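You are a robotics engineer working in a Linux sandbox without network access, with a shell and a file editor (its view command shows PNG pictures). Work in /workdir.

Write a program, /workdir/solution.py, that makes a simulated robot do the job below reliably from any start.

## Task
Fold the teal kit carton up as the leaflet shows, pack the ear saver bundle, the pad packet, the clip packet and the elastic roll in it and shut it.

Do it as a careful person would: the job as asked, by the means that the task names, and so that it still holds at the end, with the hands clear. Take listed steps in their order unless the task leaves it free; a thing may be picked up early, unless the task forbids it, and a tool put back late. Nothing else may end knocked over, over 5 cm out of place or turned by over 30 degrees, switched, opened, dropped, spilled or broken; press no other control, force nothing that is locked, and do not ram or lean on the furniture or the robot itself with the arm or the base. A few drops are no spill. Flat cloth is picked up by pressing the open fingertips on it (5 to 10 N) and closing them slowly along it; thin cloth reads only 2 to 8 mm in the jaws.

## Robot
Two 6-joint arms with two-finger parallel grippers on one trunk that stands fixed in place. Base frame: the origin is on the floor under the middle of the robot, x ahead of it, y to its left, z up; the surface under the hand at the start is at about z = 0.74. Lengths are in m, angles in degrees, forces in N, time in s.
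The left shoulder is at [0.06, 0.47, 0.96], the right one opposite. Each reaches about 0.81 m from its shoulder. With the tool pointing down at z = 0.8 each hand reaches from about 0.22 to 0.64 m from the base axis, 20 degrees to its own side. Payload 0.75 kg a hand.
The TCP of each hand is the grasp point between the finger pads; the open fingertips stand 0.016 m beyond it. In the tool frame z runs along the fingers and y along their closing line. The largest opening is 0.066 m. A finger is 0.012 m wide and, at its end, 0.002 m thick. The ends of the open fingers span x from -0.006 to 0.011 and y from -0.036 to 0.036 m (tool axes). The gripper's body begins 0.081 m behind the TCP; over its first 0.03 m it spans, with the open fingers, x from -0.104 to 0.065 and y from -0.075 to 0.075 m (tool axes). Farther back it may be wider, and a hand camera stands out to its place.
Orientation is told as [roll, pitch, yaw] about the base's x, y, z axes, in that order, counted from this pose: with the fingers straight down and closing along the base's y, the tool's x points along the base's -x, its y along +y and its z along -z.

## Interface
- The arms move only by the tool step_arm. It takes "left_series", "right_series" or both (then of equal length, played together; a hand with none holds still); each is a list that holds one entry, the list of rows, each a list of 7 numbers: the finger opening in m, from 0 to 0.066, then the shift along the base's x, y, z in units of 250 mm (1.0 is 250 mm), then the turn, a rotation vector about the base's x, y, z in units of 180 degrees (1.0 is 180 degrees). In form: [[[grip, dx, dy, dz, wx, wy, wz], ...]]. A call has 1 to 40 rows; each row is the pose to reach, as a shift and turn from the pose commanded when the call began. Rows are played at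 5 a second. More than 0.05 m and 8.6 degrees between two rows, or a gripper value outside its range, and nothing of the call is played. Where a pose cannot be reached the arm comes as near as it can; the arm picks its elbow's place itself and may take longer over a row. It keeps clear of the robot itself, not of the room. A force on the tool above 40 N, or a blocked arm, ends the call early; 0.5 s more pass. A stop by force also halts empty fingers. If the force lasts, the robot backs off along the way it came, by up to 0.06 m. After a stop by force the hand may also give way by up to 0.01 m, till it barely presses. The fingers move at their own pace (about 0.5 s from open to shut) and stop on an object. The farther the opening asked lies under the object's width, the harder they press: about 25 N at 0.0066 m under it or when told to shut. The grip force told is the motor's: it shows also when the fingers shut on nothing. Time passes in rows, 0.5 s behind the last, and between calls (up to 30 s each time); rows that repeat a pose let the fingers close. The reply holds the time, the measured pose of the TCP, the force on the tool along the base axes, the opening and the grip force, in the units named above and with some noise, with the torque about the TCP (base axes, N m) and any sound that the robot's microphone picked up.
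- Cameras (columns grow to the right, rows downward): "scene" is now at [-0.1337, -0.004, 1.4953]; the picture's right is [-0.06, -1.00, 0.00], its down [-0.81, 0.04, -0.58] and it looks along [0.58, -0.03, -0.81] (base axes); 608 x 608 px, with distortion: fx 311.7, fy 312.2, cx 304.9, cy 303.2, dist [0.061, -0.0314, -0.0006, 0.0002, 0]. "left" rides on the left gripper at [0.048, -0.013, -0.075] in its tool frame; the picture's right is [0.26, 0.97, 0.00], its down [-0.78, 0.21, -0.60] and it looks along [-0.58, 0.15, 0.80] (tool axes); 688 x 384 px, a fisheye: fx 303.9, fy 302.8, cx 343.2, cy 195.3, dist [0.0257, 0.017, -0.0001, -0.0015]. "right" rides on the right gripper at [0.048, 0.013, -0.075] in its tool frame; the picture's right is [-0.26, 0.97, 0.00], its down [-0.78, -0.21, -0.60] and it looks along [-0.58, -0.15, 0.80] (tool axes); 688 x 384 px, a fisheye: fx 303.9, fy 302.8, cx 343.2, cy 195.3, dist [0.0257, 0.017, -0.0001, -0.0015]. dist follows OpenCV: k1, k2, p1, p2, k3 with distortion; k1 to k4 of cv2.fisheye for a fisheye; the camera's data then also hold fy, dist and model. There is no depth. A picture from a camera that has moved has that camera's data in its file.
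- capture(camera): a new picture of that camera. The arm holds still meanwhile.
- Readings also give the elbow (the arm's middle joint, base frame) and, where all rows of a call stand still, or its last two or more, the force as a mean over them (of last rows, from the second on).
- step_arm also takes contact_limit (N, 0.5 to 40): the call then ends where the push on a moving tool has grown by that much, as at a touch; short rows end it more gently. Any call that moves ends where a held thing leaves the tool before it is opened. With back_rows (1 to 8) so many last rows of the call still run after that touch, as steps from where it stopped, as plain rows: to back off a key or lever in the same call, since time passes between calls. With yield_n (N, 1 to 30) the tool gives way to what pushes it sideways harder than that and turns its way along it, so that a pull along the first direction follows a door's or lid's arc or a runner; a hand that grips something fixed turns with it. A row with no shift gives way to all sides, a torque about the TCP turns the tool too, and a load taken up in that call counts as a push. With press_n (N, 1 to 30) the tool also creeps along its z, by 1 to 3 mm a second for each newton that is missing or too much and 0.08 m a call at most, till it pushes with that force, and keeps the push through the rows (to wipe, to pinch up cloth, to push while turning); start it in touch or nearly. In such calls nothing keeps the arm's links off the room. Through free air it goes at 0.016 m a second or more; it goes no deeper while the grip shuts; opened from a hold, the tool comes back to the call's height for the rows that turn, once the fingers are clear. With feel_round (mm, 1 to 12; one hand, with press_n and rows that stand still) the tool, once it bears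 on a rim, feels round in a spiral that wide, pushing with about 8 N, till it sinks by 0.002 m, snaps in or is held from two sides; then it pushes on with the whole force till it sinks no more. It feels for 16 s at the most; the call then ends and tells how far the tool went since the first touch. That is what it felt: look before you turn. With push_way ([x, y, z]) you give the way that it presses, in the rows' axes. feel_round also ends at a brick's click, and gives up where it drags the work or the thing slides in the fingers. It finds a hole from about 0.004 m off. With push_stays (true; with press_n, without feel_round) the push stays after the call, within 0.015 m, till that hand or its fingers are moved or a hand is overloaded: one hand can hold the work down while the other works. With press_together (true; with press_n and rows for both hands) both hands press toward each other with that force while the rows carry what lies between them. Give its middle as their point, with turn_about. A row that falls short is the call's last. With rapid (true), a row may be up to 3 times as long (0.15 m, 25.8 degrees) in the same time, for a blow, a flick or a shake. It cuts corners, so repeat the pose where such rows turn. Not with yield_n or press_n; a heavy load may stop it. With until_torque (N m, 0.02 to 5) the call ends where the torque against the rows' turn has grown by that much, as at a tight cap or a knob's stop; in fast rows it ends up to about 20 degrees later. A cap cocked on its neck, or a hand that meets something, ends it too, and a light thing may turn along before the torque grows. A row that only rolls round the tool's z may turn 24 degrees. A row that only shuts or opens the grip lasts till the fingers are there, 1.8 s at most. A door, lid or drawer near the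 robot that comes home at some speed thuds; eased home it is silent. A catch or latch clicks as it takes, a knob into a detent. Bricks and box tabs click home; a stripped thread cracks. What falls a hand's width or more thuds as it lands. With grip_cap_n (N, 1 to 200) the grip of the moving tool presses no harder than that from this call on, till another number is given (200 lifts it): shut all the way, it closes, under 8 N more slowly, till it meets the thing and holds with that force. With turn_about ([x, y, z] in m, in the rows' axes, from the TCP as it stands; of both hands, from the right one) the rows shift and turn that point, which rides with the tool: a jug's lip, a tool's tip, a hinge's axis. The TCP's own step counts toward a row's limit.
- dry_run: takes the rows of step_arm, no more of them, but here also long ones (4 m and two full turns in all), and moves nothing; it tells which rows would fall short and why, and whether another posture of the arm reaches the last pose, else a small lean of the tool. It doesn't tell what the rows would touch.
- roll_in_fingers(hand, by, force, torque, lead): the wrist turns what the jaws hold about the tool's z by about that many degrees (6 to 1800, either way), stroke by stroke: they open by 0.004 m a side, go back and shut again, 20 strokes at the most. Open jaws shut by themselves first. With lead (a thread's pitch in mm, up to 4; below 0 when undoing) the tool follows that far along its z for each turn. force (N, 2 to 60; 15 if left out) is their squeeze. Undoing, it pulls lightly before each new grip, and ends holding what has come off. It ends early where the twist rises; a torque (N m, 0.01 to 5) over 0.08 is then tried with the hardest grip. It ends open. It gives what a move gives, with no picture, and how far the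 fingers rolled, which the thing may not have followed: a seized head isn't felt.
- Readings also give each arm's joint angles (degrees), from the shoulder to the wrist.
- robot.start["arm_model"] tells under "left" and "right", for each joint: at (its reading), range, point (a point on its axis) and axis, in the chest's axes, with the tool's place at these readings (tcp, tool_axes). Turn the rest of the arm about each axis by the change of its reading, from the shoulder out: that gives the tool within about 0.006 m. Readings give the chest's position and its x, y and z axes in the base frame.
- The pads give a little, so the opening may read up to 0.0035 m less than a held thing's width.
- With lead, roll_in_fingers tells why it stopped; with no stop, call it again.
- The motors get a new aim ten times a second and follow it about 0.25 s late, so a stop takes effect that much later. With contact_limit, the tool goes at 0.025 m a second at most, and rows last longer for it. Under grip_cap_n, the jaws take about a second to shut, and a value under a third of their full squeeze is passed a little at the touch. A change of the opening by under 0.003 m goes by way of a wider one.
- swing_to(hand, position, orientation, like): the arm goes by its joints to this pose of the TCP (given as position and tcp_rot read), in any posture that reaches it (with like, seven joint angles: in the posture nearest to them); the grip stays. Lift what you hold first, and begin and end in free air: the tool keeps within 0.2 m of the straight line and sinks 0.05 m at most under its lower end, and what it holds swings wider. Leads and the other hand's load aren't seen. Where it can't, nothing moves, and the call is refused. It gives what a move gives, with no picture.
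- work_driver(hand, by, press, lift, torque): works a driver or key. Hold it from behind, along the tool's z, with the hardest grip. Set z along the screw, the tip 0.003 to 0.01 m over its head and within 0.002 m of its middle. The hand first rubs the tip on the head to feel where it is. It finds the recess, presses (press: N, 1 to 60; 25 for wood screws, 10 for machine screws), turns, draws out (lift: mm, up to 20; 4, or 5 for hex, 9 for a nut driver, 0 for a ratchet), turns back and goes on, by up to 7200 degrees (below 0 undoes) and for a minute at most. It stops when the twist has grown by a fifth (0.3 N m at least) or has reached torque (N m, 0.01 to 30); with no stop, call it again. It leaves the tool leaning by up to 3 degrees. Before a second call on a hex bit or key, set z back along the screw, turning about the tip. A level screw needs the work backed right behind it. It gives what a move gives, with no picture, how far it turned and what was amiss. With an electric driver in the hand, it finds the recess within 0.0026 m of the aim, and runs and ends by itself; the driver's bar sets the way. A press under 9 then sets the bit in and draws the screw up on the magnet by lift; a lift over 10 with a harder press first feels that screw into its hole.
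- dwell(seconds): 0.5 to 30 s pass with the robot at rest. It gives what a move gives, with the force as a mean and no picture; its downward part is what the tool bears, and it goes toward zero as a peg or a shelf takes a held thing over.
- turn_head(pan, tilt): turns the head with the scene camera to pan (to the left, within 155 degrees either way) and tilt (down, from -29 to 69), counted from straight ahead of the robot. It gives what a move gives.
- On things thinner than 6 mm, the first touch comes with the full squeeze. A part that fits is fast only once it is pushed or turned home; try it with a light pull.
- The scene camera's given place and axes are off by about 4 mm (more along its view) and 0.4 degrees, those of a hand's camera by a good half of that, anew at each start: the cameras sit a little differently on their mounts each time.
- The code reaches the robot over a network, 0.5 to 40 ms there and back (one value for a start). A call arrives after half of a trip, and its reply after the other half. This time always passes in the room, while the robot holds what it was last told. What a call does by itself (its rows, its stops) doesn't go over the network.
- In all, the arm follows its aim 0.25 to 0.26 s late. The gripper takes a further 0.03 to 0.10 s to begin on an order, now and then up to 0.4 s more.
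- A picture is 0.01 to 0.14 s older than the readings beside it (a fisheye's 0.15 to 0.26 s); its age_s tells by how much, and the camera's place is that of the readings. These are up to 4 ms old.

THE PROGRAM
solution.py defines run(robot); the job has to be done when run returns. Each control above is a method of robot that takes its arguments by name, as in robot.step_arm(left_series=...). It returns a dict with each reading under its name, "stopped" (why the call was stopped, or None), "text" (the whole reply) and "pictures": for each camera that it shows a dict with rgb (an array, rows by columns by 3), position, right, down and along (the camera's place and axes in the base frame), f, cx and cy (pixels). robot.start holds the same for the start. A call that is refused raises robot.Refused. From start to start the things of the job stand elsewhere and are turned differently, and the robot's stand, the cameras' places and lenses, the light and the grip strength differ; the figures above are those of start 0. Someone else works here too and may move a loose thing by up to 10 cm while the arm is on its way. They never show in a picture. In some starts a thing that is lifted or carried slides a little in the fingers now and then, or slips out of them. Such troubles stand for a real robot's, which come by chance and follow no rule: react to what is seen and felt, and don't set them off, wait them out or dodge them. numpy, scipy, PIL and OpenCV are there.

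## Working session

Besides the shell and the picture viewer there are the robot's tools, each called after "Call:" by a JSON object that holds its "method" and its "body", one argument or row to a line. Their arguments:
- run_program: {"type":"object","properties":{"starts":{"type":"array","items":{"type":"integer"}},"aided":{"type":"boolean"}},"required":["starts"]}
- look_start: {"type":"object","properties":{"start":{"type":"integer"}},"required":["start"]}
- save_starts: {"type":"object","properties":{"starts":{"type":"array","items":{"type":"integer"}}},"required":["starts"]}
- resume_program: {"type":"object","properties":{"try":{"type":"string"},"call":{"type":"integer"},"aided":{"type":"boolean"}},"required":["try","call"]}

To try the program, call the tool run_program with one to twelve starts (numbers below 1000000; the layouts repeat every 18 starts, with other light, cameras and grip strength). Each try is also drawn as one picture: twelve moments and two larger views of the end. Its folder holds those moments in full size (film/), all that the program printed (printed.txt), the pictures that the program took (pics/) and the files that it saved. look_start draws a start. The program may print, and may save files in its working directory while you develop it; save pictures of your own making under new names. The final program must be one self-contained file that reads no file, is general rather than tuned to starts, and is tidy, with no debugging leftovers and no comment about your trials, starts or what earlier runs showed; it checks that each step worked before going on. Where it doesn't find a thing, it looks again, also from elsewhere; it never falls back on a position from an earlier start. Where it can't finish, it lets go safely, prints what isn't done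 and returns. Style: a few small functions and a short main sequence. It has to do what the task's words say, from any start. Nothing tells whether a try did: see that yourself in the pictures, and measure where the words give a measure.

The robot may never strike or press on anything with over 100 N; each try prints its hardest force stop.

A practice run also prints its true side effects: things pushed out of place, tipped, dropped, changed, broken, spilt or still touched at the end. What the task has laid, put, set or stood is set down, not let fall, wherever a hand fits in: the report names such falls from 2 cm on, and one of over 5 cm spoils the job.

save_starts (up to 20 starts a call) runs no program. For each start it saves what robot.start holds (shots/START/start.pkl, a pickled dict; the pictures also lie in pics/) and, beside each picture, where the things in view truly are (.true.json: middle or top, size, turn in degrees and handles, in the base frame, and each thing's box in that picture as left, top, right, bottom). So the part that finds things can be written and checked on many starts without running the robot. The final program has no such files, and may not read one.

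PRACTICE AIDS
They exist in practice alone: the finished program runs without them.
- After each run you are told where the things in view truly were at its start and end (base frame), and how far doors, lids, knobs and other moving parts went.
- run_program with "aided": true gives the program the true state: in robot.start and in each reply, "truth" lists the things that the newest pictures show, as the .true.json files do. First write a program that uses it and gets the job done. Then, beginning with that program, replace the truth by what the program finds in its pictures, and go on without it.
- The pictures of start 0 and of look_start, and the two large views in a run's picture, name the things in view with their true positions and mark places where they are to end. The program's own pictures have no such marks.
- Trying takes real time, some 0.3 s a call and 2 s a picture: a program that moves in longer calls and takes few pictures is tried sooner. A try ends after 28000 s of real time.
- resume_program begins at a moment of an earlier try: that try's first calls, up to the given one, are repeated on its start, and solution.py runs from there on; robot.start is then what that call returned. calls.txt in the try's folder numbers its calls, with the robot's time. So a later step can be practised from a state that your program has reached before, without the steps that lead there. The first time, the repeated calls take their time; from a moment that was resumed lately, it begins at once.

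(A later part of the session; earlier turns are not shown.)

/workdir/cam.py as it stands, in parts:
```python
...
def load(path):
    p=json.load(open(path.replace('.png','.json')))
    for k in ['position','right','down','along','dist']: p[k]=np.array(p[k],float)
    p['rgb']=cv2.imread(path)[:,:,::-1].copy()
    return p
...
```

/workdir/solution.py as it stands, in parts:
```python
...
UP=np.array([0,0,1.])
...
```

View /workdir/pics/a.png

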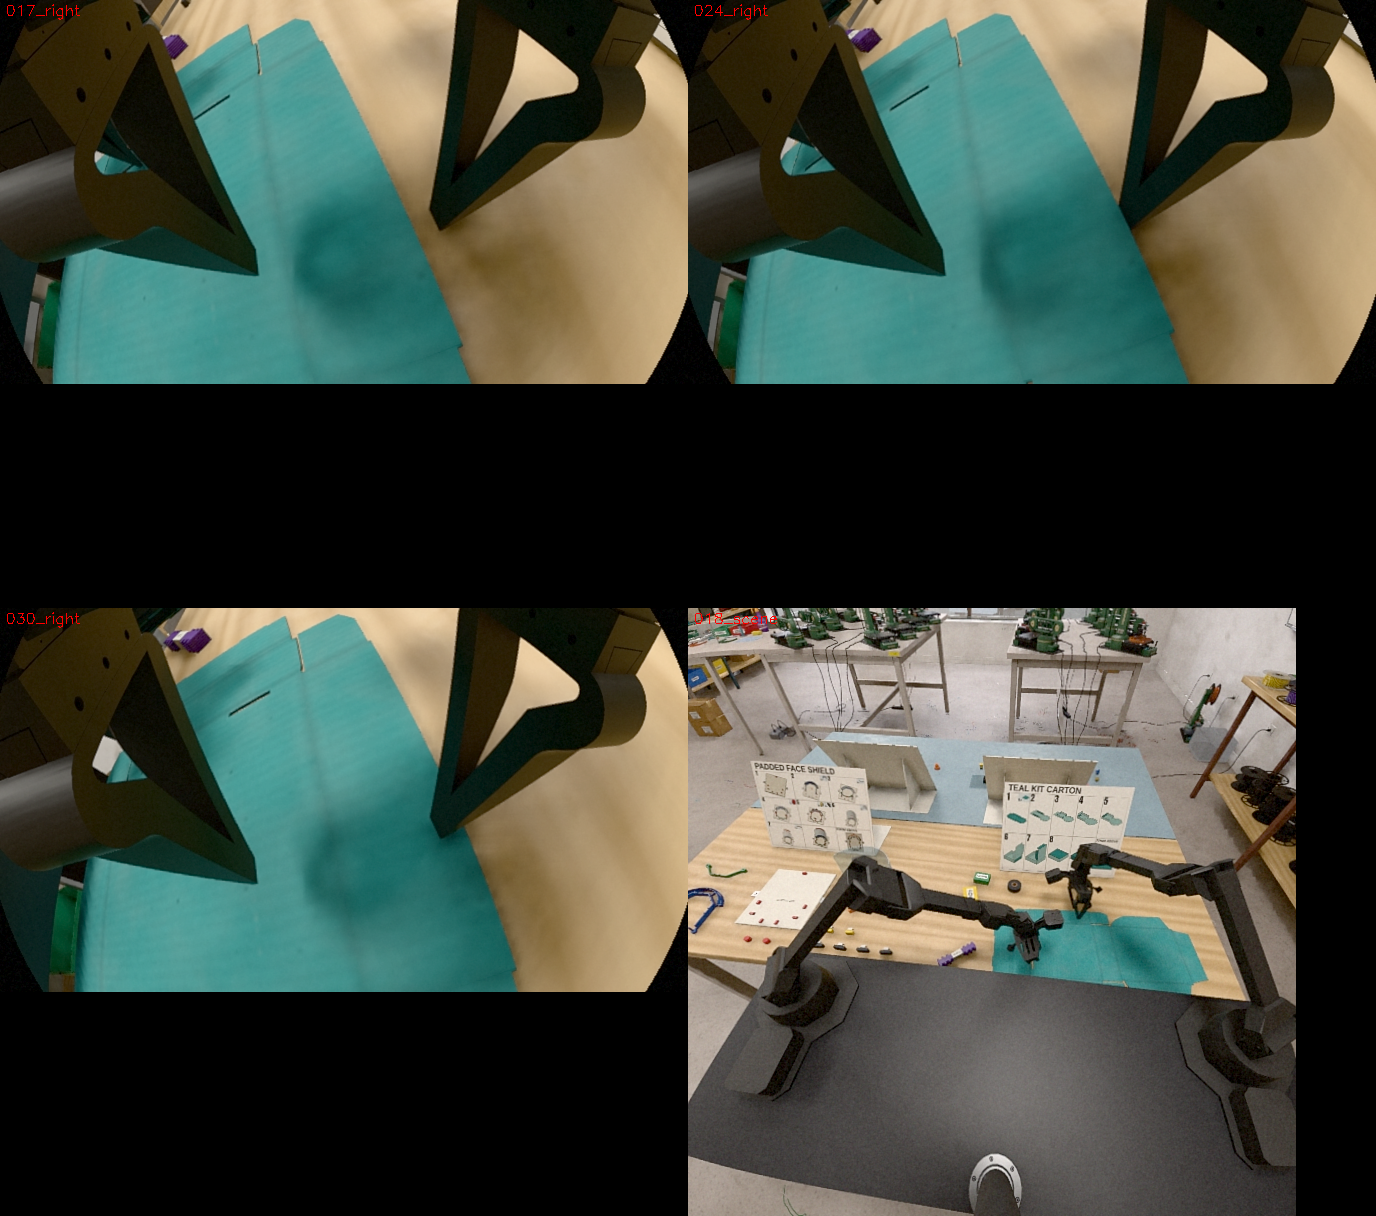

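```bash
cd /workdir; cat > lib1.py <<'E'
import numpy as np, pickle, time
from scipy.spatial.transform import Rotation as Rot
DOWN=np.diag([-1.,1.,-1.]); UP=np.array([0,0,1.])
def rpy(r,p,y): return Rot.from_euler('xyz',[r,p,y],degrees=True).as_matrix()@DOWN
def unit(v): v=np.array(v,float); return v/np.linalg.norm(v)
def frame(z,y):
    z=unit(z); y=np.array(y,float); y=unit(y-z*(y@z)); return np.stack([np.cross(y,z),y,z],1)
def Rx(a): c,s=np.cos(a),np.sin(a); return np.array([[1,0,0],[0,c,-s],[0,s,c]])
def Ry(a): c,s=np.cos(a),np.sin(a); return np.array([[c,0,s],[0,1,0],[-s,0,c]])
def Rz(a): c,s=np.cos(a),np.sin(a); return np.array([[c,-s,0],[s,c,0],[0,0,1]])
SH={'left':np.array([0.06,0.47,0.96]),'right':np.array([0.06,-0.47,0.96])}
L1,L2,L3,BEND=0.30585,0.3,0.1998,np.radians(11.227)
R0=Ry(-np.pi/2)@DOWN
def fk(h,q):
    A=Rz(q[0]); F=A@Ry(q[1]+q[2]-np.pi/2); R=F@Rx(q[3])@Ry(q[4])@Rx(q[5])@R0
    return SH[h]+A@Ry(q[1]+BEND)[:,2]*L1+F[:,0]*L2+R[:,2]*L3,R
def ik(h,p,R):
    w=p-R[:,2]*L3-SH[h]; q0=np.arctan2(w[1],w[0]); r=np.hypot(w[0],w[1]); d=min(np.hypot(r,w[2]),L1+L2-1e-4)
    a=np.arccos((L1*L1+d*d-L2*L2)/(2*L1*d)); e=np.arccos((L1*L1+L2*L2-d*d)/(2*L1*L2))
    q1=np.arctan2(r,w[2])-a-BEND; q2=np.pi-e+BEND
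    M=(Rz(q0)@Ry(q1+q2-np.pi/2)).T@R@R0.T
    return np.array([q0,q1,q2,np.arctan2(M[1,0],-M[2,0]),np.arccos(np.clip(M[0,0],-1,1)),np.arctan2(M[0,1],M[0,2])])
def joints(r,h):
    q=np.radians(r[h+'_joint angles'])[[0,1,3,4,5,6]]
    return q*([-1,1,1,-1,1,-1] if h=='left' else 1)
def pose(r,h): return np.array(r[h+'_position']),rpy(*r[h+'_tcp_rot'])
FRIC=np.radians([0,0.43,0.29,0,0,0])
LOG=[]
class Bot:
    def __init__(s,robot):
        s.robot=robot; s.r=robot.start; s.cmd={}; s.aim={}; s.g={}; s.fric=FRIC
        for h in ('left','right'):
            s.aim[h]=s.cmd[h]=s.pose(h); s.g[h]=s.r[h+'_width']
    def pose(s,h): return pose(s.r,h)
    def log(s,t): LOG.append(('move',dict(s.cmd),{k:v for k,v in s.r.items() if k!='pictures'},dict(s.aim),time.time()-t))
    def swing(s,h,p,R):
        t=time.time()
        s.r=s.robot.swing_to(hand=h,position=list(map(float,p)),orientation=list(map(float,Rot.from_matrix(R@DOWN).as_euler('xyz',degrees=True))))
        s.aim[h]=s.cmd[h]=(np.array(p,float),R); s.log(t)
    def play(s,paths,settle=True,**kw):
        n=max(len(v) for v in paths.values()); C={}
        for h,v in paths.items():
            v=v+[v[-1]]*(n-len(v))
            Q=np.array([ik(h,*s.aim[h])]+[ik(h,p,R) for p,R,g in v])
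            sg=np.clip(np.diff(Q,axis=0)/np.radians(0.03),-1,1)
            C[h]=[(*fk(h,q+s.fric*k),x[2]) for q,k,x in zip(Q[1:],sg,v)]
            if settle: C[h]+=[C[h][-1],(*fk(h,Q[-1]),v[-1][2])]
            s.aim[h]=v[-1][:2]
        n=len(C[h])
        for i in range(0,n,40):
            a={}
            for h,v in C.items():
                v=v[i:i+40]; p0,R_0=s.cmd[h]
                a[h+'_series']=[[[float(g),*map(float,(p-p0)/0.25),*map(float,Rot.from_matrix(R@R_0.T).as_rotvec()/np.pi)] for p,R,g in v]]
                s.cmd[h]=v[-1][:2]; s.g[h]=v[-1][2]
            t=time.time(); s.r=s.robot.step_arm(**a,**kw); s.log(t)
            if s.r['stopped']:
                print('STOP',s.r['stopped'])
                for h in paths: s.aim[h]=s.cmd[h]=s.pose(h)
                break
        return s.r
    def line(s,h,p=None,R=None,g=None,v=0.03,w=7,frm=None):
        p0,R_0=(frm or s.aim[h])[:2]
        p=p0 if p is None else np.array(p,float); R=R_0 if R is None else R; g=(frm[2] if frm else s.g[h]) if g is None else g
        rv=Rot.from_matrix(R@R_0.T).as_rotvec()
        n=int(max(np.linalg.norm(p-p0)/v,np.degrees(np.linalg.norm(rv))/w))+1
        return [(p0+(p-p0)*k/n,Rot.from_rotvec(rv*k/n).as_matrix()@R_0,g) for k in range(1,n+1)]
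    def go(s,h,p=None,R=None,g=None,v=0.03,w=7,hold=0,**kw):
        l=s.line(h,p,R,g,v,w)
        return s.play({h:l+[l[-1]]*hold},**kw)
    def pic(s,c):
        t=time.time(); r=s.robot.capture(camera=c)
        LOG.append(('pic',c,r,{k:v for k,v in s.r.items() if k!='pictures'},time.time()-t))
        return r
def save(robot):
    pickle.dump((robot.start,LOG),open('log.pkl','wb'))
    print('real time moves %.0f pics %.0f'%(sum(l[-1] for l in LOG if l[0]=='move'),sum(l[-1] for l in LOG if l[0]=='pic')))
def truth(r): return {t['name'].replace('teal kit carton','').strip():t for t in r.get('truth',[])}
def carton(r):
    t=truth(r)['']; y=np.radians(t['yaw'])
    return np.array([*t['centre'][:2],0.74]),Rz(y)
def angs(r):
    T=truth(r)
    return ' '.join(''.join(w[0] for w in n.split())+'=%g'%t['now'] for n,t in T.items() if abs(t.get('now',0))>0.5)+(' C=%s %s t%s'%(T['']['centre'],T['']['yaw'],T['']['tilt']) if '' in T else '')
E
cat > t.py <<'E'
from lib1 import *
st,L=pickle.load(open('runs/006_start10/log.pkl','rb'))
for l in L[::6]:
    if l[0]=='move':
        for h in SH:
            r=l[2]; print(h,np.round(np.degrees(ik(h,*pose(r,h))-joints(r,h)),2),np.round((fk(h,joints(r,h))[0]-pose(r,h)[0])*1000,1), np.round(np.degrees(ik(h,*l[1][h])-joints(r,h)),2))
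E
python3 t.py
cat > e3.py <<'E'
def run(robot):
    b=Bot(robot)
    o,C=carton(robot.start)
    rng=np.random.default_rng(1)
    b.swing('left',[0.3,0.35,1.0],rpy(0,0,0))
    b.swing('right',[0.4,-0.45,1.0],rpy(0,0,0))
    b.pic('scene')
    for h in ('right','left'):
        n=0
        while n<14:
            p=o+[rng.uniform(-0.12,0.1),rng.uniform(-0.25,0.2),rng.uniform(0.06,0.17)]
            az=np.degrees(np.arctan2(*(p-SH[h])[1::-1]))
            R=Rot.from_rotvec([*rng.uniform(-0.6,0.6,2),0]).as_matrix()@rpy(0,0,az+rng.uniform(-80,80))
            q=np.degrees(ik(h,p,R)); w=p-R[:,2]*0.2
            cam=p+R@[0.048,0,-0.075]; d=R@[-0.45,0,0.89]; hit=cam+d*(0.74-cam[2])/d[2]
            if q[2]<50 or q[4]>115 or q[4]<25 or abs(q[5])>150 or w[0]<0.25 or w[0]>0.5 or d[2]>-0.7 or np.linalg.norm((hit-o)[:2])>0.12: continue
            n+=1
            b.go(h,p,R,v=0.025)
            print(h,np.round(q),np.round((b.pose(h)[0]-p)*1000,1),np.round(np.degrees(ik(h,*b.pose(h)))-q,2),b.r[h+'_contact_force'])
            b.pic(h)
        b.go(h,[0.35,-0.45 if h=='right' else 0.3,1.0],rpy(0,0,0))
    save(robot)
E
cat lib1.py e3.py > solution.py
```

```text
left [ 0.03 -0.   -0.04 -0.13 -0.01  0.16] [-0.2  0.2 -0.3] [-0.64  0.64 -1.5   1.73 -0.25 -1.97]
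right [ 0.04  0.08 -0.08 -0.05  0.03  0.04] [-0.1 -0.3  0.2] [ 0.03  0.06 -0.04 -0.05 -0.    0.04]
left [-0.07 -0.04  0.07  0.06 -0.1  -0.09] [ 0.5  0.1 -0.1] [-0.54  2.94 -0.82  2.5  -0.11 -2.56]
right [ 0.05  0.02 -0.06 -0.01  0.08  0.05] [ 0.3 -0.3 -0.1] [ 0.3   0.11  0.04 -1.06 -1.59 -0.2 ]
left [-0.05 -0.02 -0.03 -0.   -0.   -0.03] [ 0.4  0.5 -0.4] [-0.54  2.84 -0.72  2.5  -0.01 -2.56]
right [ 0.02 -0.05  0.06  0.09 -0.07  0.03] [ 0.2 -0.4 -0.1] [ 0.4   0.56  0.72 -0.85 -2.64 -0.05]
left [ 0.04  0.02 -0.02 -0.11 -0.04  0.06] [-0.3  0.1 -0. ] [-0.44  2.84 -0.72  2.5   0.09 -2.56]
right [-0.04  0.02 -0.02  0.01 -0.05  0.08] [-0.3  0.1  0.2] [ 1.1  -0.02  1.41 -0.62 -1.45  0.67]
left [ 0.05  0.02 -0.01 -0.18 -0.01  0.12] [-0.3 -0.   0.1] [-0.04  2.74 -0.52  2.7   0.19 -2.66]
right [ 0.02 -0.04  0.01  0.04 -0.04  0.04] [-0.  -0.4 -0.2] [ 0.49 -2.35  0.89 -0.78 -1.6   0.28]
left [ 0.06 -0.06  0.04 -0.18 -0.08  0.12] [-0.5  0.1 -0.5] [-0.04  2.64 -0.42  2.7   0.09 -2.66]
right [-0.02  0.02 -0.03  0.03  0.03 -0.05] [-0.1 -0.  -0. ] [ 0.64 -2.3   1.11 -0.74 -2.14  0.48]
left [ 0.07 -0.01  0.05 -0.16 -0.04  0.11] [-0.4 -0.3  0.1] [-0.04  2.64 -0.32  2.7   0.09 -2.66]
right [-0.04 -0.01  0.01  0.   -0.    0.06] [-0.1  0.2 -0. ] [ 0.19 -1.19  0.87 -1.01 -1.98  0.24]
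```

Call:
{"method": "run_program", "body": {
  "starts": [7,25],
  "aided": true
}}

```text
start 7: the program ran to its end; ended at 86 s after 61 calls; force stops 0; side effects: none; picture: runs/007_start7/film.png
truly, at the start (base frame, m): teal kit carton middle [0.392, -0.112, 0.741], turned 157.0 degrees; ear saver bundle middle [0.268, 0.258, 0.75], turned 41.0 degrees; teal kit carton inside top [0.392, -0.113, 0.743], turned 157.0 degrees; pad packet middle [0.545, 0.148, 0.751], turned -6.0 degrees; clip packet middle [0.456, 0.219, 0.751], turned -101.0 degrees; elastic roll middle [0.308, 0.144, 0.75], turned 180.0 degrees; teal kit carton right side middle [0.279, -0.064, 0.741], turned to 0.0 degrees (shut 90.0, open 0.0); teal kit carton right front ear middle [0.329, 0.054, 0.741], turned to -0.0 degrees (shut 90.0, open 0.0); shield visor middle [0.499, 0.49, 0.82], turned -93.0 degrees; wide pad middle [0.245, 0.38, 0.749], turned -85.0 degrees; teal kit carton front wall middle [0.442, 0.006, 0.741], turned to -0.0 degrees (shut 90.0, open 0.0); chin guard middle [0.391, 0.49, 0.747], turned -88.0 degrees; teal kit carton right back ear middle [0.229, -0.182, 0.741], turned to 0.0 degrees (shut 90.0, open 0.0); teal kit carton wall top middle [0.454, 0.034, 0.741], turned to -0.0 degrees (shut 90.0, open 0.0); wide pad middle [0.245, 0.45, 0.749], turned -88.0 degrees; teal kit carton inner wall middle [0.465, 0.061, 0.741], turned to 0.0 degrees (shut 90.0, open 0.0)
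truly, at the end (base frame, m): teal kit carton middle [0.392, -0.112, 0.741], turned 157.0 degrees; ear saver bundle middle [0.268, 0.258, 0.75], turned 41.0 degrees; teal kit carton inside top [0.392, -0.113, 0.743], turned 157.0 degrees; pad packet middle [0.545, 0.148, 0.751], turned -6.0 degrees; clip packet middle [0.456, 0.219, 0.751], turned -101.0 degrees; elastic roll middle [0.308, 0.144, 0.75], turned 180.0 degrees; teal kit carton left lid wing middle [0.397, -0.391, 0.741], turned to 0.0 degrees (shut 90.0, open 0.0); teal kit carton lid flap middle [0.249, -0.452, 0.741], turned to 0.0 degrees (shut 90.0, open 0.0); wide pad middle [0.245, 0.38, 0.749], turned -85.0 degrees; teal kit carton lid middle [0.295, -0.343, 0.741], turned to 0.0 degrees (shut 90.0, open 0.0); shield visor middle [0.499, 0.49, 0.82], turned -93.0 degrees; wide pad middle [0.245, 0.45, 0.749], turned -88.0 degrees; chin guard middle [0.391, 0.49, 0.747], turned -88.0 degrees; teal kit carton left back ear middle [0.456, -0.277, 0.741], turned to 0.0 degrees (shut 90.0, open 0.0); temple pad middle [0.3, 0.515, 0.749], turned -86.0 degrees; teal kit carton right lid wing middle [0.189, -0.303, 0.741], turned to 0.0 degrees (shut 90.0, open 0.0)
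truly, parts that move: teal kit carton right side turns from 90 (shut) to 0 (open) degrees: 0 at the start, 0 to 0 on the way, 0 at the end; teal kit carton right front ear turns from 90 (shut) to 0 (open) degrees: -0 at the start, -0 to -0 on the way, -0 at the end; teal kit carton front wall turns from 90 (shut) to 0 (open) degrees: -0 at the start, -0 to -0 on the way, -0 at the end; teal kit carton right back ear turns from 90 (shut) to 0 (open) degrees: 0 at the start, 0 to 0 on the way, 0 at the end; teal kit carton wall top turns from 90 (shut) to 0 (open) degrees: -0 at the start, -0 to -0 on the way, -0 at the end; teal kit carton inner wall turns from 90 (shut) to 0 (open) degrees: 0 at the start, 0 to 0 on the way, 0 at the end; teal kit carton left lid wing turns from 90 (shut) to 0 (open) degrees: 0 at the start, 0 to 0 on the way, 0 at the end; teal kit carton lid turns from 90 (shut) to 0 (open) degrees: 0 at the start, 0 to 0 on the way, 0 at the end
2.7]
right [ 50.  19. 110.   8.  45.  66.] [-1.7 -5.  -6.7] [-0.26  0.61  0.52 -0.06  0.05 -0.35] [-4.4, -6.2, 0.7]
right [ 51.  13. 118.  -1.  37. -27.] [ -2.9  -4.2 -11.5] [ 0.01  1.45  0.38 -0.18 -0.14  0.04] [1.4, 2.5, -5.6]
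right [ 56.  15. 118. -19.  33.  83.] [-1.7 -4.3 -6.1] [-0.27  0.51  0.49  0.48 -0.08 -0.78] [-4.4, -6.8, -0.4]
right [ 59.  24. 101. -27.  70.  38.] [-2.3 -4.  -5.4] [-0.14  0.4   0.65  0.23 -0.15  0.23] [-5.3, -10.0, 0.6]
right [ 47.  19. 115.   9.  47.  49.] [ -3.9  -3.6 -10.5] [ 0.14  1.61  0.05 -0.2   0.16 -0.04] [5.5, 6.4, -3.1]
right [38. 25. 98. 43. 66. 20.] [-3.5 -2.3 -7.2] [ 0.16  0.44  0.76 -0.21 -0.39  0.01] [-11.1, -7.6, 0.8]
right [41. 26. 91. -1. 81. -6.] [ -2.5  -2.7 -13.3] [-0.1   2.01 -0.02  0.08  0.2   0.34] [10.3, 7.7, -2.4]
right [ 50.  20. 103.   3.  65.  -2.] [ -1.6  -4.4 -11.9] [-0.22  1.66  0.22 -0.05 -0.02 -0.25] [9.3, 9.8, -2.2]
left [-51.  36.  67.   9.  59.  56.] [-1.1  3.4 -9.9] [ 0.02  0.78  0.29  0.35  0.37 -0.21] [-13.7, 17.7, -2.6]
left [-64.  43.  72.  -1.  42.  79.] [ -1.2   6.2 -11.4] [ 0.04  0.67  0.67  0.51  0.26 -0.59] [-6.7, 15.9, 2.0]
left [-56.  40.  72.  -0.  65.  28.] [ -4.8   5.2 -22.6] [-0.22  2.14  0.64  0.31 -0.47  0.02] [3.3, -5.2, -5.0]
left [-53.  44.  54. -11.  67. -34.] [ -2.5   3.4 -13. ] [ 0.03  0.91  0.55 -0.04  0.29  0.39] [-8.4, 9.3, -0.1]
left [-53.  33.  76.  10.  58.  48.] [ -2.6   3.7 -22.3] [ 0.02  2.2   0.29  0.02 -0.08 -0.05] [11.1, -15.7, -1.9]
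left [-56.  37.  74. -10.  62.  13.] [-0.9  2.6 -9.7] [ 0.09  0.99  0.07 -0.02  0.16 -0.04] [4.0, -3.7, 4.2]
left [-57.  34.  72. -23.  67.  -1.] [ -1.2   4.3 -24.5] [ 0.1   2.28  0.62  0.06 -0.38  0.36] [5.8, -7.3, -4.4]
left [-67.  36.  83.  11.  44. -85.] [ -1.2   5.4 -10.1] [ 0.23  0.69  0.6  -0.5   0.03  0.72] [-4.8, 12.7, 2.8]
left [-65.  47.  62. -15.  50. -23.] [ -3.1   3.8 -11.3] [-0.17  0.46  1.14  0.12 -0.63 -0.07] [-10.8, 21.8, 1.2]
left [-58.  39.  84. -28.  44. -27.] [ -4.6   7.1 -22.9] [-0.1   2.3   0.22  0.38  0.07 -0.13] [9.5, -16.7, -5.7]
left [-55.  32.  82. -21.  36. -52.] [ -4.6   5.  -27.3] [-0.06  2.26  0.7  -0.15  0.    0.11] [-1.8, 2.3, -6.1]
left [-61.  47.  64. -14.  59.  20.] [ -1.7   4.3 -10.6] [ 0.05  0.7   0.67  0.03 -0.18 -0.38] [-8.5, 14.8, -0.3]
left [-40.  54.  56. -44.  82.  -3.] [ -2.4   2.2 -10.7] [-0.11  1.01  0.07  0.45  0.02 -0.19] [0.5, -0.7, 1.6]
left [-64.  50.  57.   4.  62. -48.] [ -0.7   4.3 -11.5] [ 0.19  0.81  0.58 -0.24 -0.21  0.26] [-4.3, 9.6, 0.9]
real time moves 81 pics 47

start 25: the program crashed; ended at 3 s after 4 calls; force stops 0; side effects: none; picture: runs/007_start25/film.png
truly, at the start (base frame, m): teal kit carton middle [0.392, -0.112, 0.741], turned 157.0 degrees; ear saver bundle middle [0.268, 0.258, 0.75], turned 41.0 degrees; teal kit carton inside top [0.392, -0.113, 0.743], turned 157.0 degrees; pad packet middle [0.545, 0.148, 0.751], turned -6.0 degrees; clip packet middle [0.456, 0.219, 0.751], turned -101.0 degrees; elastic roll middle [0.308, 0.144, 0.75], turned 180.0 degrees; teal kit carton right side middle [0.279, -0.064, 0.741], turned to 0.0 degrees (shut 90.0, open 0.0); teal kit carton right front ear middle [0.329, 0.054, 0.741], turned to -0.0 degrees (shut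 90.0, open 0.0); teal kit carton front wall middle [0.442, 0.006, 0.741], turned to -0.0 degrees (shut 90.0, open 0.0); teal kit carton wall top middle [0.454, 0.034, 0.741], turned to -0.0 degrees (shut 90.0, open 0.0); wide pad middle [0.245, 0.38, 0.749], turned -85.0 degrees; teal kit carton inner wall middle [0.465, 0.061, 0.741], turned to 0.0 degrees (shut 90.0, open 0.0); teal kit carton right back ear middle [0.229, -0.182, 0.741], turned to 0.0 degrees (shut 90.0, open 0.0); teal kit carton back wall middle [0.343, -0.23, 0.741], turned to -0.0 degrees (shut 90.0, open 0.0); teal kit carton left side middle [0.506, -0.16, 0.741], turned to 0.0 degrees (shut 90.0, open 0.0); teal kit carton left front ear middle [0.555, -0.042, 0.741], turned to -0.0 degrees (shut 90.0, open 0.0)
truly, at the end (base frame, m): teal kit carton middle [0.392, -0.112, 0.741], turned 157.0 degrees; ear saver bundle middle [0.268, 0.258, 0.75], turned 41.0 degrees; teal kit carton inside top [0.392, -0.113, 0.743], turned 157.0 degrees; pad packet middle [0.545, 0.148, 0.751], turned -6.0 degrees; clip packet middle [0.456, 0.219, 0.751], turned -101.0 degrees; elastic roll middle [0.308, 0.144, 0.75], turned 180.0 degrees; wide pad middle [0.245, 0.38, 0.749], turned -85.0 degrees; teal kit carton left lid wing middle [0.397, -0.391, 0.741], turned to 0.0 degrees (shut 90.0, open 0.0); wide pad middle [0.245, 0.45, 0.749], turned -88.0 degrees; teal kit carton lid middle [0.295, -0.343, 0.741], turned to 0.0 degrees (shut 90.0, open 0.0); teal kit carton lid flap middle [0.249, -0.452, 0.741], turned to 0.0 degrees (shut 90.0, open 0.0); temple pad middle [0.3, 0.515, 0.749], turned -86.0 degrees; chin guard middle [0.391, 0.49, 0.747], turned -88.0 degrees; wide pad middle [0.245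, 0.52, 0.749], turned -94.0 degrees; shield visor middle [0.499, 0.49, 0.82], turned -93.0 degrees; teal kit carton left back ear middle [0.456, -0.277, 0.741], turned to 0.0 degrees (shut 90.0, open 0.0)
truly, parts that move: teal kit carton right side turns from 90 (shut) to 0 (open) degrees: 0 at the start, 0 to 0 on the way, 0 at the end; teal kit carton right front ear turns from 90 (shut) to 0 (open) degrees: -0 at the start, -0 to -0 on the way, -0 at the end; teal kit carton front wall turns from 90 (shut) to 0 (open) degrees: -0 at the start, -0 to -0 on the way, -0 at the end; teal kit carton wall top turns from 90 (shut) to 0 (open) degrees: -0 at the start, -0 to -0 on the way, -0 at the end; teal kit carton inner wall turns from 90 (shut) to 0 (open) degrees: 0 at the start, 0 to 0 on the way, 0 at the end; teal kit carton right back ear turns from 90 (shut) to 0 (open) degrees: 0 at the start, 0 to 0 on the way, 0 at the end; teal kit carton back wall turns from 90 (shut) to 0 (open) degrees: -0 at the start, -0 to -0 on the way, -0 at the end; teal kit carton left side turns from 90 (shut) to 0 (open) degrees: 0 at the start, 0 to 0 on the way, 0 at the end
Traceback (most recent call last):
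  File "solution.py", line 102, in run
    b.go(h,p,R,v=0.025)
    ~~~~^^^^^^^^^^^^^^^
  File "solution.py", line 70, in go
    return s.play({h:l+[l[-1]]*hold},**kw)
           ~~~~~~^^^^^^^^^^^^^^^^^^^^^^^^^
  File "solution.py", line 56, in play
    t=time.time(); s.r=s.robot.step_arm(**a,**kw); s.log(t)
                       ~~~~~~~~~~~~~~~~^^^^^^^^^^
Refused: 0.0661 is not a number from 0 to 0.066
```

```bash
cd /workdir; cat > t.py <<'E'
from lib1 import *
np.set_printoptions(suppress=True,linewidth=200)
st,L=pickle.load(open('runs/007_start7/log.pkl','rb'))
M=[l for l in L if l[0]=='move']
for h in SH:
    prev=None
    for i,l in enumerate(M):
        q=ik(h,*pose(l[2],h)); qc=ik(h,*l[1][h])
        if prev is None or np.abs(qc-prev).max()>1e-4 or i<4:
            print(h[0],i,np.round(np.degrees(qc)),np.round(np.degrees(qc-(prev if prev is not None else qc))),np.round(np.degrees(q-qc),2),np.round((pose(l[2],h)[0]-l[1][h][0])*1000,1),l[2][h+'_contact_force'])
        prev=qc
print(M[0][2]['text'])
E
python3 t.py | cut -c1-220
```

```text
l 0 [-27. -16. 118.   0.  77. -27.] [0. 0. 0. 0. 0. 0.] [-0.13  1.33 -0.17  0.04  0.09 -0.13] [ 1.  -1.  -5.4] [11.2, -6.7, 5.3]
l 1 [-27. -16. 118.   0.  77. -27.] [0. 0. 0. 0. 0. 0.] [-0.06  1.21  0.01  0.04  0.04 -0.07] [ 0.5 -0.4 -5.7] [8.4, -5.9, 2.7]
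l 2 [-27. -16. 118.   0.  77. -27.] [0. 0. 0. 0. 0. 0.] [-0.04  1.16  0.05  0.04  0.04 -0.05] [ 0.3 -0.2 -5.7] [4.9, -2.9, -0.3]
l 3 [-27. -16. 118.   0.  77. -27.] [0. 0. 0. 0. 0. 0.] [-0.03  1.13  0.06  0.05  0.06 -0.04] [ 0.2 -0.1 -5.6] [4.5, -2.8, -0.7]
l 17 [-51.  36.  67.   9.  59.  56.] [-24.  52. -51.   9. -19.  83.] [ 0.02  0.78  0.29  0.35  0.37 -0.21] [-1.1  3.4 -9.9] [-13.7, 17.7, -2.6]
l 18 [-64.  43.  72.  -1.  42.  79.] [-14.   6.   5. -10. -17.  22.] [ 0.04  0.67  0.67  0.51  0.26 -0.59] [ -1.2   6.2 -11.4] [-6.7, 15.9, 2.0]
l 19 [-56.  40.  72.  -0.  65.  28.] [  9.  -3.  -0.   1.  23. -50.] [-0.22  2.14  0.64  0.31 -0.47  0.02] [ -4.8   5.2 -22.6] [3.3, -5.2, -5.0]
l 20 [-53.  44.  54. -11.  67. -34.] [  3.   4. -18. -10.   2. -62.] [ 0.03  0.91  0.55 -0.04  0.29  0.39] [ -2.5   3.4 -13. ] [-8.4, 9.3, -0.1]
l 21 [-53.  33.  76.  10.  58.  48.] [  0. -11.  23.  20. -10.  82.] [ 0.02  2.2   0.29  0.02 -0.08 -0.05] [ -2.6   3.7 -22.3] [11.1, -15.7, -1.9]
l 22 [-56.  37.  74. -10.  62.  13.] [ -3.   4.  -3. -19.   4. -34.] [ 0.09  0.99  0.07 -0.02  0.16 -0.04] [-0.9  2.6 -9.7] [4.0, -3.7, 4.2]
l 23 [-57.  34.  72. -23.  67.  -1.] [ -2.  -2.  -2. -13.   6. -15.] [ 0.1   2.28  0.62  0.06 -0.38  0.36] [ -1.2   4.3 -24.5] [5.8, -7.3, -4.4]
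l 24 [-67.  36.  83.  11.  44. -85.] [-10.   1.  12.  34. -24. -84.] [ 0.23  0.69  0.6  -0.5   0.03  0.72] [ -1.2   5.4 -10.1] [-4.8, 12.7, 2.8]
l 25 [-65.  47.  62. -15.  50. -23.] [  2.  12. -22. -26.   7.  62.] [-0.17  0.46  1.14  0.12 -0.63 -0.07] [ -3.1   3.8 -11.3] [-10.8, 21.8, 1.2]
l 26 [-58.  39.  84. -28.  44. -27.] [  7.  -8.  22. -13.  -6.  -3.] [-0.1   2.3   0.22  0.38  0.07 -0.13] [ -4.6   7.1 -22.9] [9.5, -16.7, -5.7]
l 27 [-55.  32.  82. -21.  36. -52.] [  3.  -7.  -2.   7.  -8. -25.] [-0.06  2.26  0.7  -0.15  0.    0.11] [ -4.6   5.  -27.3] [-1.8, 2.3, -6.1]
l 28 [-61.  47.  64. -14.  59.  20.] [ -5.  15. -18.   7.  23.  71.] [ 0.05  0.7   0.67  0.03 -0.18 -0.38] [ -1.7   4.3 -10.6] [-8.5, 14.8, -0.3]
l 29 [-40.  54.  56. -44.  82.  -3.] [ 21.   8.  -8. -30.  22. -23.] [-0.11  1.01  0.07  0.45  0.02 -0.19] [ -2.4   2.2 -10.7] [0.5, -0.7, 1.6]
l 30 [-64.  50.  57.   4.  62. -48.] [-24.  -5.   1.  48. -20. -44.] [ 0.19  0.81  0.58 -0.24 -0.21  0.26] [ -0.7   4.3 -11.5] [-4.3, 9.6, 0.9]
l 31 [-30.  -3. 105.   0.  78. -30.] [ 34. -53.  48.  -4.  16.  17.] [-0.17  1.5   0.06  0.05 -0.25  0.02] [ 0.9 -1.5 -9.1] [11.8, -8.0, 1.4]
r 0 [63. 30. 55. -0. 96. 63.] [0. 0. 0. 0. 0. 0.] [-0.03 -0.06  0.14  0.09 -0.26 -0.02] [ 0.1  0.4 -0.2] [5.4, 11.1, 5.6]
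r 1 [  3.  -2. 104.  -0.  78.   3.] [-59. -32.  49.   0. -18. -59.] [ 0.15  1.94 -0.26  0.13  0.32  0.22] [  1.2   1.4 -10.2] [14.6, 2.1, 3.9]
r 2 [ 33.  17. 100.   1.  63. -41.] [ 29.  19.  -4.   1. -15. -45.] [-0.25  0.53  0.46  0.09  0.29  0.1 ] [-2.8 -3.6 -5.9] [-10.1, -8.4, -0.9]
r 3 [40. 48. 71. 20. 87. 20.] [  7.  31. -29.  19.  24.  61.] [-0.2   0.74  0.47 -0.21 -0.15 -0.22] [-1.7 -4.3 -7.5] [-12.7, -10.2, 1.9]
r 4 [ 61.  46.  68. -10.  65.  12.] [ 21.  -2.  -3. -30. -22.  -8.] [-0.16  2.04  0.41  0.21  0.16  0.  ] [ -3.7  -8.3 -20.9] [2.9, 4.4, -2.7]
r 5 [54. 24. 96. -5. 57. -8.] [ -6. -22.  28.   5.  -7. -19.] [0.1  1.97 0.05 0.05 0.18 0.05] [ -3.4  -3.2 -15.6] [5.1, 7.3, -3.4]
r 6 [ 62.  30.  83. -21.  76. -36.] [  8.   5. -12. -16.  18. -29.] [-0.18  0.5   0.59  0.47 -0.14  0.05] [-1.9 -3.3 -7.1] [-7.2, -14.7, 0.1]
r 7 [ 40.   8. 123.   0.  47.  -7.] [-22. -22.  39.  22. -28.  29.] [ 0.25  1.34  0.22 -0.2  -0.16  0.01] [-3.3 -1.6 -8.6] [5.5, 5.5, -2.7]
r 8 [ 50.  19. 110.   8.  45.  66.] [ 10.  11. -13.   7.  -2.  73.] [-0.26  0.61  0.52 -0.06  0.05 -0.35] [-1.7 -5.  -6.7] [-4.4, -6.2, 0.7]
r 9 [ 51.  13. 118.  -1.  37. -27.] [  2.  -6.   8.  -9.  -8. -93.] [ 0.01  1.45  0.38 -0.18 -0.14  0.04] [ -2.9  -4.2 -11.5] [1.4, 2.5, -5.6]
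r 10 [ 56.  15. 118. -19.  33.  83.] [  5.   2.  -0. -17.  -5. 110.] [-0.27  0.51  0.49  0.48 -0.08 -0.78] [-1.7 -4.3 -6.1] [-4.4, -6.8, -0.4]
r 11 [ 59.  24. 101. -27.  70.  38.] [  3.  10. -17.  -8.  37. -45.] [-0.14  0.4   0.65  0.23 -0.15  0.23] [-2.3 -4.  -5.4] [-5.3, -10.0, 0.6]
r 12 [ 47.  19. 115.   9.  47.  49.] [-12.  -5.  14.  36. -23.  12.] [ 0.14  1.61  0.05 -0.2   0.16 -0.04] [ -3.9  -3.6 -10.5] [5.5, 6.4, -3.1]
r 13 [38. 25. 98. 43. 66. 20.] [ -9.   6. -16.  35.  20. -29.] [ 0.16  0.44  0.76 -0.21 -0.39  0.01] [-3.5 -2.3 -7.2] [-11.1, -7.6, 0.8]
r 14 [41. 26. 91. -1. 81. -6.] [  3.   0.  -7. -44.  15. -26.] [-0.1   2.01 -0.02  0.08  0.2   0.34] [ -2.5  -2.7 -13.3] [10.3, 7.7, -2.4]
r 15 [ 50.  20. 103.   3.  65.  -2.] [  9.  -5.  11.   3. -17.   3.] [-0.22  1.66  0.22 -0.05 -0.02 -0.25] [ -1.6  -4.4 -11.9] [9.3, 9.8, -2.2]
r 16 [  4. -12. 114.   0.  77.   4.] [-46. -32.  12.  -3.  13.   6.] [ 0.05  1.12  0.48  0.11 -0.01 -0.08] [-1.6  0.5 -8.1] [0.6, 1.2, -5.2]
clock: 1.2
left_position: [0.301, 0.349, 0.9946]
left_tcp_rot: [0.6, 1.1, 0.0]
left_contact_force: [11.2, -6.7, 5.3]
left_moment: [0.17, 0.32, 0.04]
left_width: 0.066
left_grip_force: 0.1
left_joint angles: [26.7, -14.5, 0.0, 118.2, 0.0, 77.6, 26.6]
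left_elbow: [0.0441, 0.478, 1.2649]
right_position: [0.2884, -0.0293, 1.0171]
right_tcp_rot: [-0.6, 0.4, 0.0]
right_contact_force: [5.4, 11.1, 5.6]
right_moment: [-0.28, 0.05, 0.01]
right_width: 0.066
right_grip_force: 0.1
right_joint angles: [62.6, 29.6, 0.0, 55.6, 0.1, 95.6, 62.5]
right_elbow: [0.1521, -0.2931, 1.192]
chest position: [-0.0002, -0.0002, 0.96]
chest axes: [[1.0, 0.0, 0.0], [0.0, 1.0, 0.0], [0.0, 0.0, 1.0]]
head pan, tilt: [-5.6, 61.5]
```

```bash
cd /workdir; cat >> lib1.py <<'E'
def jac(h,q):
    p,R=fk(h,q); J=[]
    for i in range(6):
        d=q.copy(); d[i]+=1e-6; p2,R2=fk(h,d); J.append(np.r_[p2-p,Rot.from_matrix(R2@R.T).as_rotvec()]*1e6)
    return np.array(J).T
def gbasis(q):
    F=Ry(q[1]+q[2]-np.pi/2); A=F@Rx(q[3]); R=A@Ry(q[4])@Rx(q[5])@R0
    ax=np.array([[0,0,1],[0,1,0],[0,1,0],F[:,0],A[:,1],R[:,2]]); G=np.array([0,0,-1.])
    B=np.zeros((6,4))
    B[1,0]=np.sin(q[1]+BEND); B[1:3,1]=F[0,0]; B[:,2]=ax@np.cross(R[:,2],G); B[:,3]=ax@np.cross(R[:,0],G)
    return B
E
sed -i "s/s.g\[h\]=s.r\[h+'_width'\]/s.g[h]=0.066/" lib1.py
cat > e4.py <<'E'
def run(robot):
    b=Bot(robot); b.fric=FRIC*0
    rng=np.random.default_rng(1)
    b.swing('left',[0.3,0.35,1.0],rpy(0,0,0))
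    b.swing('right',[0.4,-0.45,1.0],rpy(0,0,0))
    for r,z,pit,rol in [(0.28,0.86,0,0),(0.42,0.85,0,20),(0.53,0.85,0,0),(0.62,0.85,-35,-20),(0.69,0.86,-50,0)]:
        az={'left':-1.05,'right':0.98 if r<0.6 else -0.6}
        P={h:(SH[h]*[1,1,0]+Rz(az[h])@[r,0,z],Rz(az[h])@rpy(rol,pit,0)) for h in SH}
        if r==0.53: P['right']=(SH['right']*[1,1,0]+Rz(-0.6)@[r,0,z],Rz(-0.6)@rpy(rol,pit,0))
        if r==0.28: P={h:(SH[h]*[1,1,0]+[r,0,z+0.02],rpy(rol,pit,0)) for h in SH}
        b.play({h:b.line(h,*P[h]) for h in SH})
        Q={h:ik(h,*P[h]) for h in SH}
        for sg,n in [((1,1,1,1,1,1),10),((-1,-1,-1,-1,-1,-1),10),((1,1,-1,-1,1,-1),10),((-1,-1,1,1,-1,1),10),((1,1,1,1,1,1),2),((-1,-1,-1,-1,-1,-1),2)]:
            d=np.radians(3.5)*np.array(sg)
            b.play({h:[(*fk(h,Q[h]+d*k/n),0.066) for k in range(1,n+1)] for h in SH},settle=False)
            for h in SH: Q[h]=Q[h]+d
        b.play({h:[(*fk(h,Q[h]),0.066)]*10 for h in SH},settle=False)
    save(robot)
E
cat lib1.py e4.py > solution.py
```

```text
(no output)
```

Call:
{"method": "run_program", "body": {
  "starts": [25,2]
}}

```text
start 25: the program ran to its end; ended at 92 s after 42 calls; force stops 0; side effects: none; picture: runs/008_start25/film.png
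truly, at the start (base frame, m): teal kit carton middle [0.392, -0.112, 0.741], turned 157.0 degrees; ear saver bundle middle [0.268, 0.258, 0.75], turned 41.0 degrees; teal kit carton inside top [0.392, -0.113, 0.743], turned 157.0 degrees; pad packet middle [0.545, 0.148, 0.751], turned -6.0 degrees; clip packet middle [0.456, 0.219, 0.751], turned -101.0 degrees; elastic roll middle [0.308, 0.144, 0.75], turned 180.0 degrees; teal kit carton right side middle [0.279, -0.064, 0.741], turned to 0.0 degrees (shut 90.0, open 0.0); teal kit carton right front ear middle [0.329, 0.054, 0.741], turned to -0.0 degrees (shut 90.0, open 0.0); teal kit carton front wall middle [0.442, 0.006, 0.741], turned to -0.0 degrees (shut 90.0, open 0.0); teal kit carton wall top middle [0.454, 0.034, 0.741], turned to -0.0 degrees (shut 90.0, open 0.0); wide pad middle [0.245, 0.38, 0.749], turned -85.0 degrees; teal kit carton inner wall middle [0.465, 0.061, 0.741], turned to 0.0 degrees (shut 90.0, open 0.0); teal kit carton right back ear middle [0.229, -0.182, 0.741], turned to 0.0 degrees (shut 90.0, open 0.0); teal kit carton back wall middle [0.343, -0.23, 0.741], turned to -0.0 degrees (shut 90.0, open 0.0); teal kit carton left side middle [0.506, -0.16, 0.741], turned to 0.0 degrees (shut 90.0, open 0.0); teal kit carton left front ear middle [0.555, -0.042, 0.741], turned to -0.0 degrees (shut 90.0, open 0.0)
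truly, at the end (base frame, m): teal kit carton middle [0.392, -0.112, 0.741], turned 157.0 degrees; ear saver bundle middle [0.268, 0.258, 0.75], turned 41.0 degrees; teal kit carton inside top [0.392, -0.113, 0.743], turned 157.0 degrees; pad packet middle [0.545, 0.148, 0.751], turned -6.0 degrees; clip packet middle [0.456, 0.219, 0.751], turned -101.0 degrees; elastic roll middle [0.308, 0.144, 0.75], turned 180.0 degrees; teal kit carton left side middle [0.506, -0.16, 0.741], turned to 0.0 degrees (shut 90.0, open 0.0); teal kit carton front wall middle [0.442, 0.006, 0.741], turned to -0.0 degrees (shut 90.0, open 0.0); teal kit carton back wall middle [0.343, -0.23, 0.741], turned to -0.0 degrees (shut 90.0, open 0.0); teal kit carton right side middle [0.279, -0.064, 0.741], turned to 0.0 degrees (shut 90.0, open 0.0); teal kit carton wall top middle [0.454, 0.034, 0.741], turned to -0.0 degrees (shut 90.0, open 0.0); teal kit carton left back ear middle [0.456, -0.277, 0.741], turned to 0.0 degrees (shut 90.0, open 0.0); teal kit carton inner wall middle [0.465, 0.061, 0.741], turned to 0.0 degrees (shut 90.0, open 0.0); teal kit carton right front ear middle [0.329, 0.054, 0.741], turned to -0.0 degrees (shut 90.0, open 0.0); teal kit carton right back ear middle [0.229, -0.182, 0.741], turned to 0.0 degrees (shut 90.0, open 0.0); teal kit carton lid middle [0.295, -0.343, 0.741], turned to 0.0 degrees (shut 90.0, open 0.0)
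truly, parts that move: teal kit carton right side turns from 90 (shut) to 0 (open) degrees: 0 at the start, 0 to 0 on the way, 0 at the end; teal kit carton right front ear turns from 90 (shut) to 0 (open) degrees: -0 at the start, -0 to -0 on the way, -0 at the end; teal kit carton front wall turns from 90 (shut) to 0 (open) degrees: -0 at the start, -0 to -0 on the way, -0 at the end; teal kit carton wall top turns from 90 (shut) to 0 (open) degrees: -0 at the start, -0 to -0 on the way, -0 at the end; teal kit carton inner wall turns from 90 (shut) to 0 (open) degrees: 0 at the start, 0 to 0 on the way, 0 at the end; teal kit carton right back ear turns from 90 (shut) to 0 (open) degrees: 0 at the start, 0 to 0 on the way, 0 at the end; teal kit carton back wall turns from 90 (shut) to 0 (open) degrees: -0 at the start, -0 to -0 on the way, -0 at the end; teal kit carton left side turns from 90 (shut) to 0 (open) degrees: 0 at the start, 0 to 0 on the way, 0 at the end
real time moves 97 pics 0

start 2: the program ran to its end; ended at 91 s after 42 calls; force stops 0; side effects: none; picture: runs/008_start2/film.png
truly, at the start (base frame, m): teal kit carton middle [0.467, -0.305, 0.741], turned 160.0 degrees; ear saver bundle middle [0.326, 0.008, 0.75], turned -115.0 degrees; teal kit carton inside top [0.466, -0.306, 0.743], turned 160.0 degrees; pad packet middle [0.608, 0.105, 0.751], turned -16.0 degrees; clip packet middle [0.49, 0.074, 0.751], turned 0.0 degrees; elastic roll middle [0.497, -0.011, 0.75], turned -36.0 degrees; teal kit carton right side middle [0.351, -0.262, 0.741], turned to 0.0 degrees (shut 90.0, open 0.0); teal kit carton right back ear middle [0.308, -0.382, 0.741], turned to 0.0 degrees (shut 90.0, open 0.0); teal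 kit carton back wall middle [0.423, -0.425, 0.741], turned to -0.0 degrees (shut 90.0, open 0.0); teal kit carton right front ear middle [0.396, -0.143, 0.741], turned to -0.0 degrees (shut 90.0, open 0.0); teal kit carton front wall middle [0.511, -0.184, 0.741], turned to -0.0 degrees (shut 90.0, open 0.0); teal kit carton wall top middle [0.522, -0.156, 0.741], turned to -0.0 degrees (shut 90.0, open 0.0); teal kit carton left side middle [0.583, -0.347, 0.741], turned to 0.0 degrees (shut 90.0, open 0.0); teal kit carton inner wall middle [0.532, -0.129, 0.741], turned to 0.0 degrees (shut 90.0, open 0.0); temple pad middle [0.35, 0.43, 0.749], turned -93.0 degrees; wide pad middle [0.295, 0.44, 0.749], turned -87.0 degrees
truly, at the end (base frame, m): teal kit carton middle [0.467, -0.305, 0.741], turned 160.0 degrees; ear saver bundle middle [0.326, 0.008, 0.75], turned -115.0 degrees; teal kit carton inside top [0.466, -0.306, 0.743], turned 160.0 degrees; pad packet middle [0.608, 0.105, 0.751], turned -16.0 degrees; clip packet middle [0.49, 0.074, 0.751], turned 0.0 degrees; teal kit carton right front ear middle [0.396, -0.143, 0.741], turned to -0.0 degrees (shut 90.0, open 0.0); teal kit carton wall top middle [0.522, -0.156, 0.741], turned to -0.0 degrees (shut 90.0, open 0.0); teal kit carton front wall middle [0.511, -0.184, 0.741], turned to -0.0 degrees (shut 90.0, open 0.0); teal kit carton inner wall middle [0.532, -0.129, 0.741], turned to 0.0 degrees (shut 90.0, open 0.0); teal kit carton right side middle [0.351, -0.262, 0.741], turned to 0.0 degrees (shut 90.0, open 0.0); teal kit carton left front ear middle [0.627, -0.228, 0.741], turned to -0.0 degrees (shut 90.0, open 0.0); teal kit carton right back ear middle [0.308, -0.382, 0.741], turned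 to 0.0 degrees (shut 90.0, open 0.0); teal kit carton left side middle [0.583, -0.347, 0.741], turned to 0.0 degrees (shut 90.0, open 0.0); teal kit carton left lid wing middle [0.485, -0.583, 0.741], turned to 0.0 degrees (shut 90.0, open 0.0); teal kit carton back wall middle [0.423, -0.425, 0.741], turned to -0.0 degrees (shut 90.0, open 0.0); teal kit carton lid flap middle [0.339, -0.652, 0.741], turned to 0.0 degrees (shut 90.0, open 0.0)
truly, parts that move: teal kit carton right side turns from 90 (shut) to 0 (open) degrees: 0 at the start, 0 to 0 on the way, 0 at the end; teal kit carton right back ear turns from 90 (shut) to 0 (open) degrees: 0 at the start, 0 to 0 on the way, 0 at the end; teal kit carton back wall turns from 90 (shut) to 0 (open) degrees: -0 at the start, -0 to -0 on the way, -0 at the end; teal kit carton right front ear turns from 90 (shut) to 0 (open) degrees: -0 at the start, -0 to -0 on the way, -0 at the end; teal kit carton front wall turns from 90 (shut) to 0 (open) degrees: -0 at the start, -0 to -0 on the way, -0 at the end; teal kit carton wall top turns from 90 (shut) to 0 (open) degrees: -0 at the start, -0 to -0 on the way, -0 at the end; teal kit carton left side turns from 90 (shut) to 0 (open) degrees: 0 at the start, 0 to 0 on the way, 0 at the end; teal kit carton inner wall turns from 90 (shut) to 0 (open) degrees: 0 at the start, 0 to 0 on the way, 0 at the end
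real time moves 97 pics 0
```

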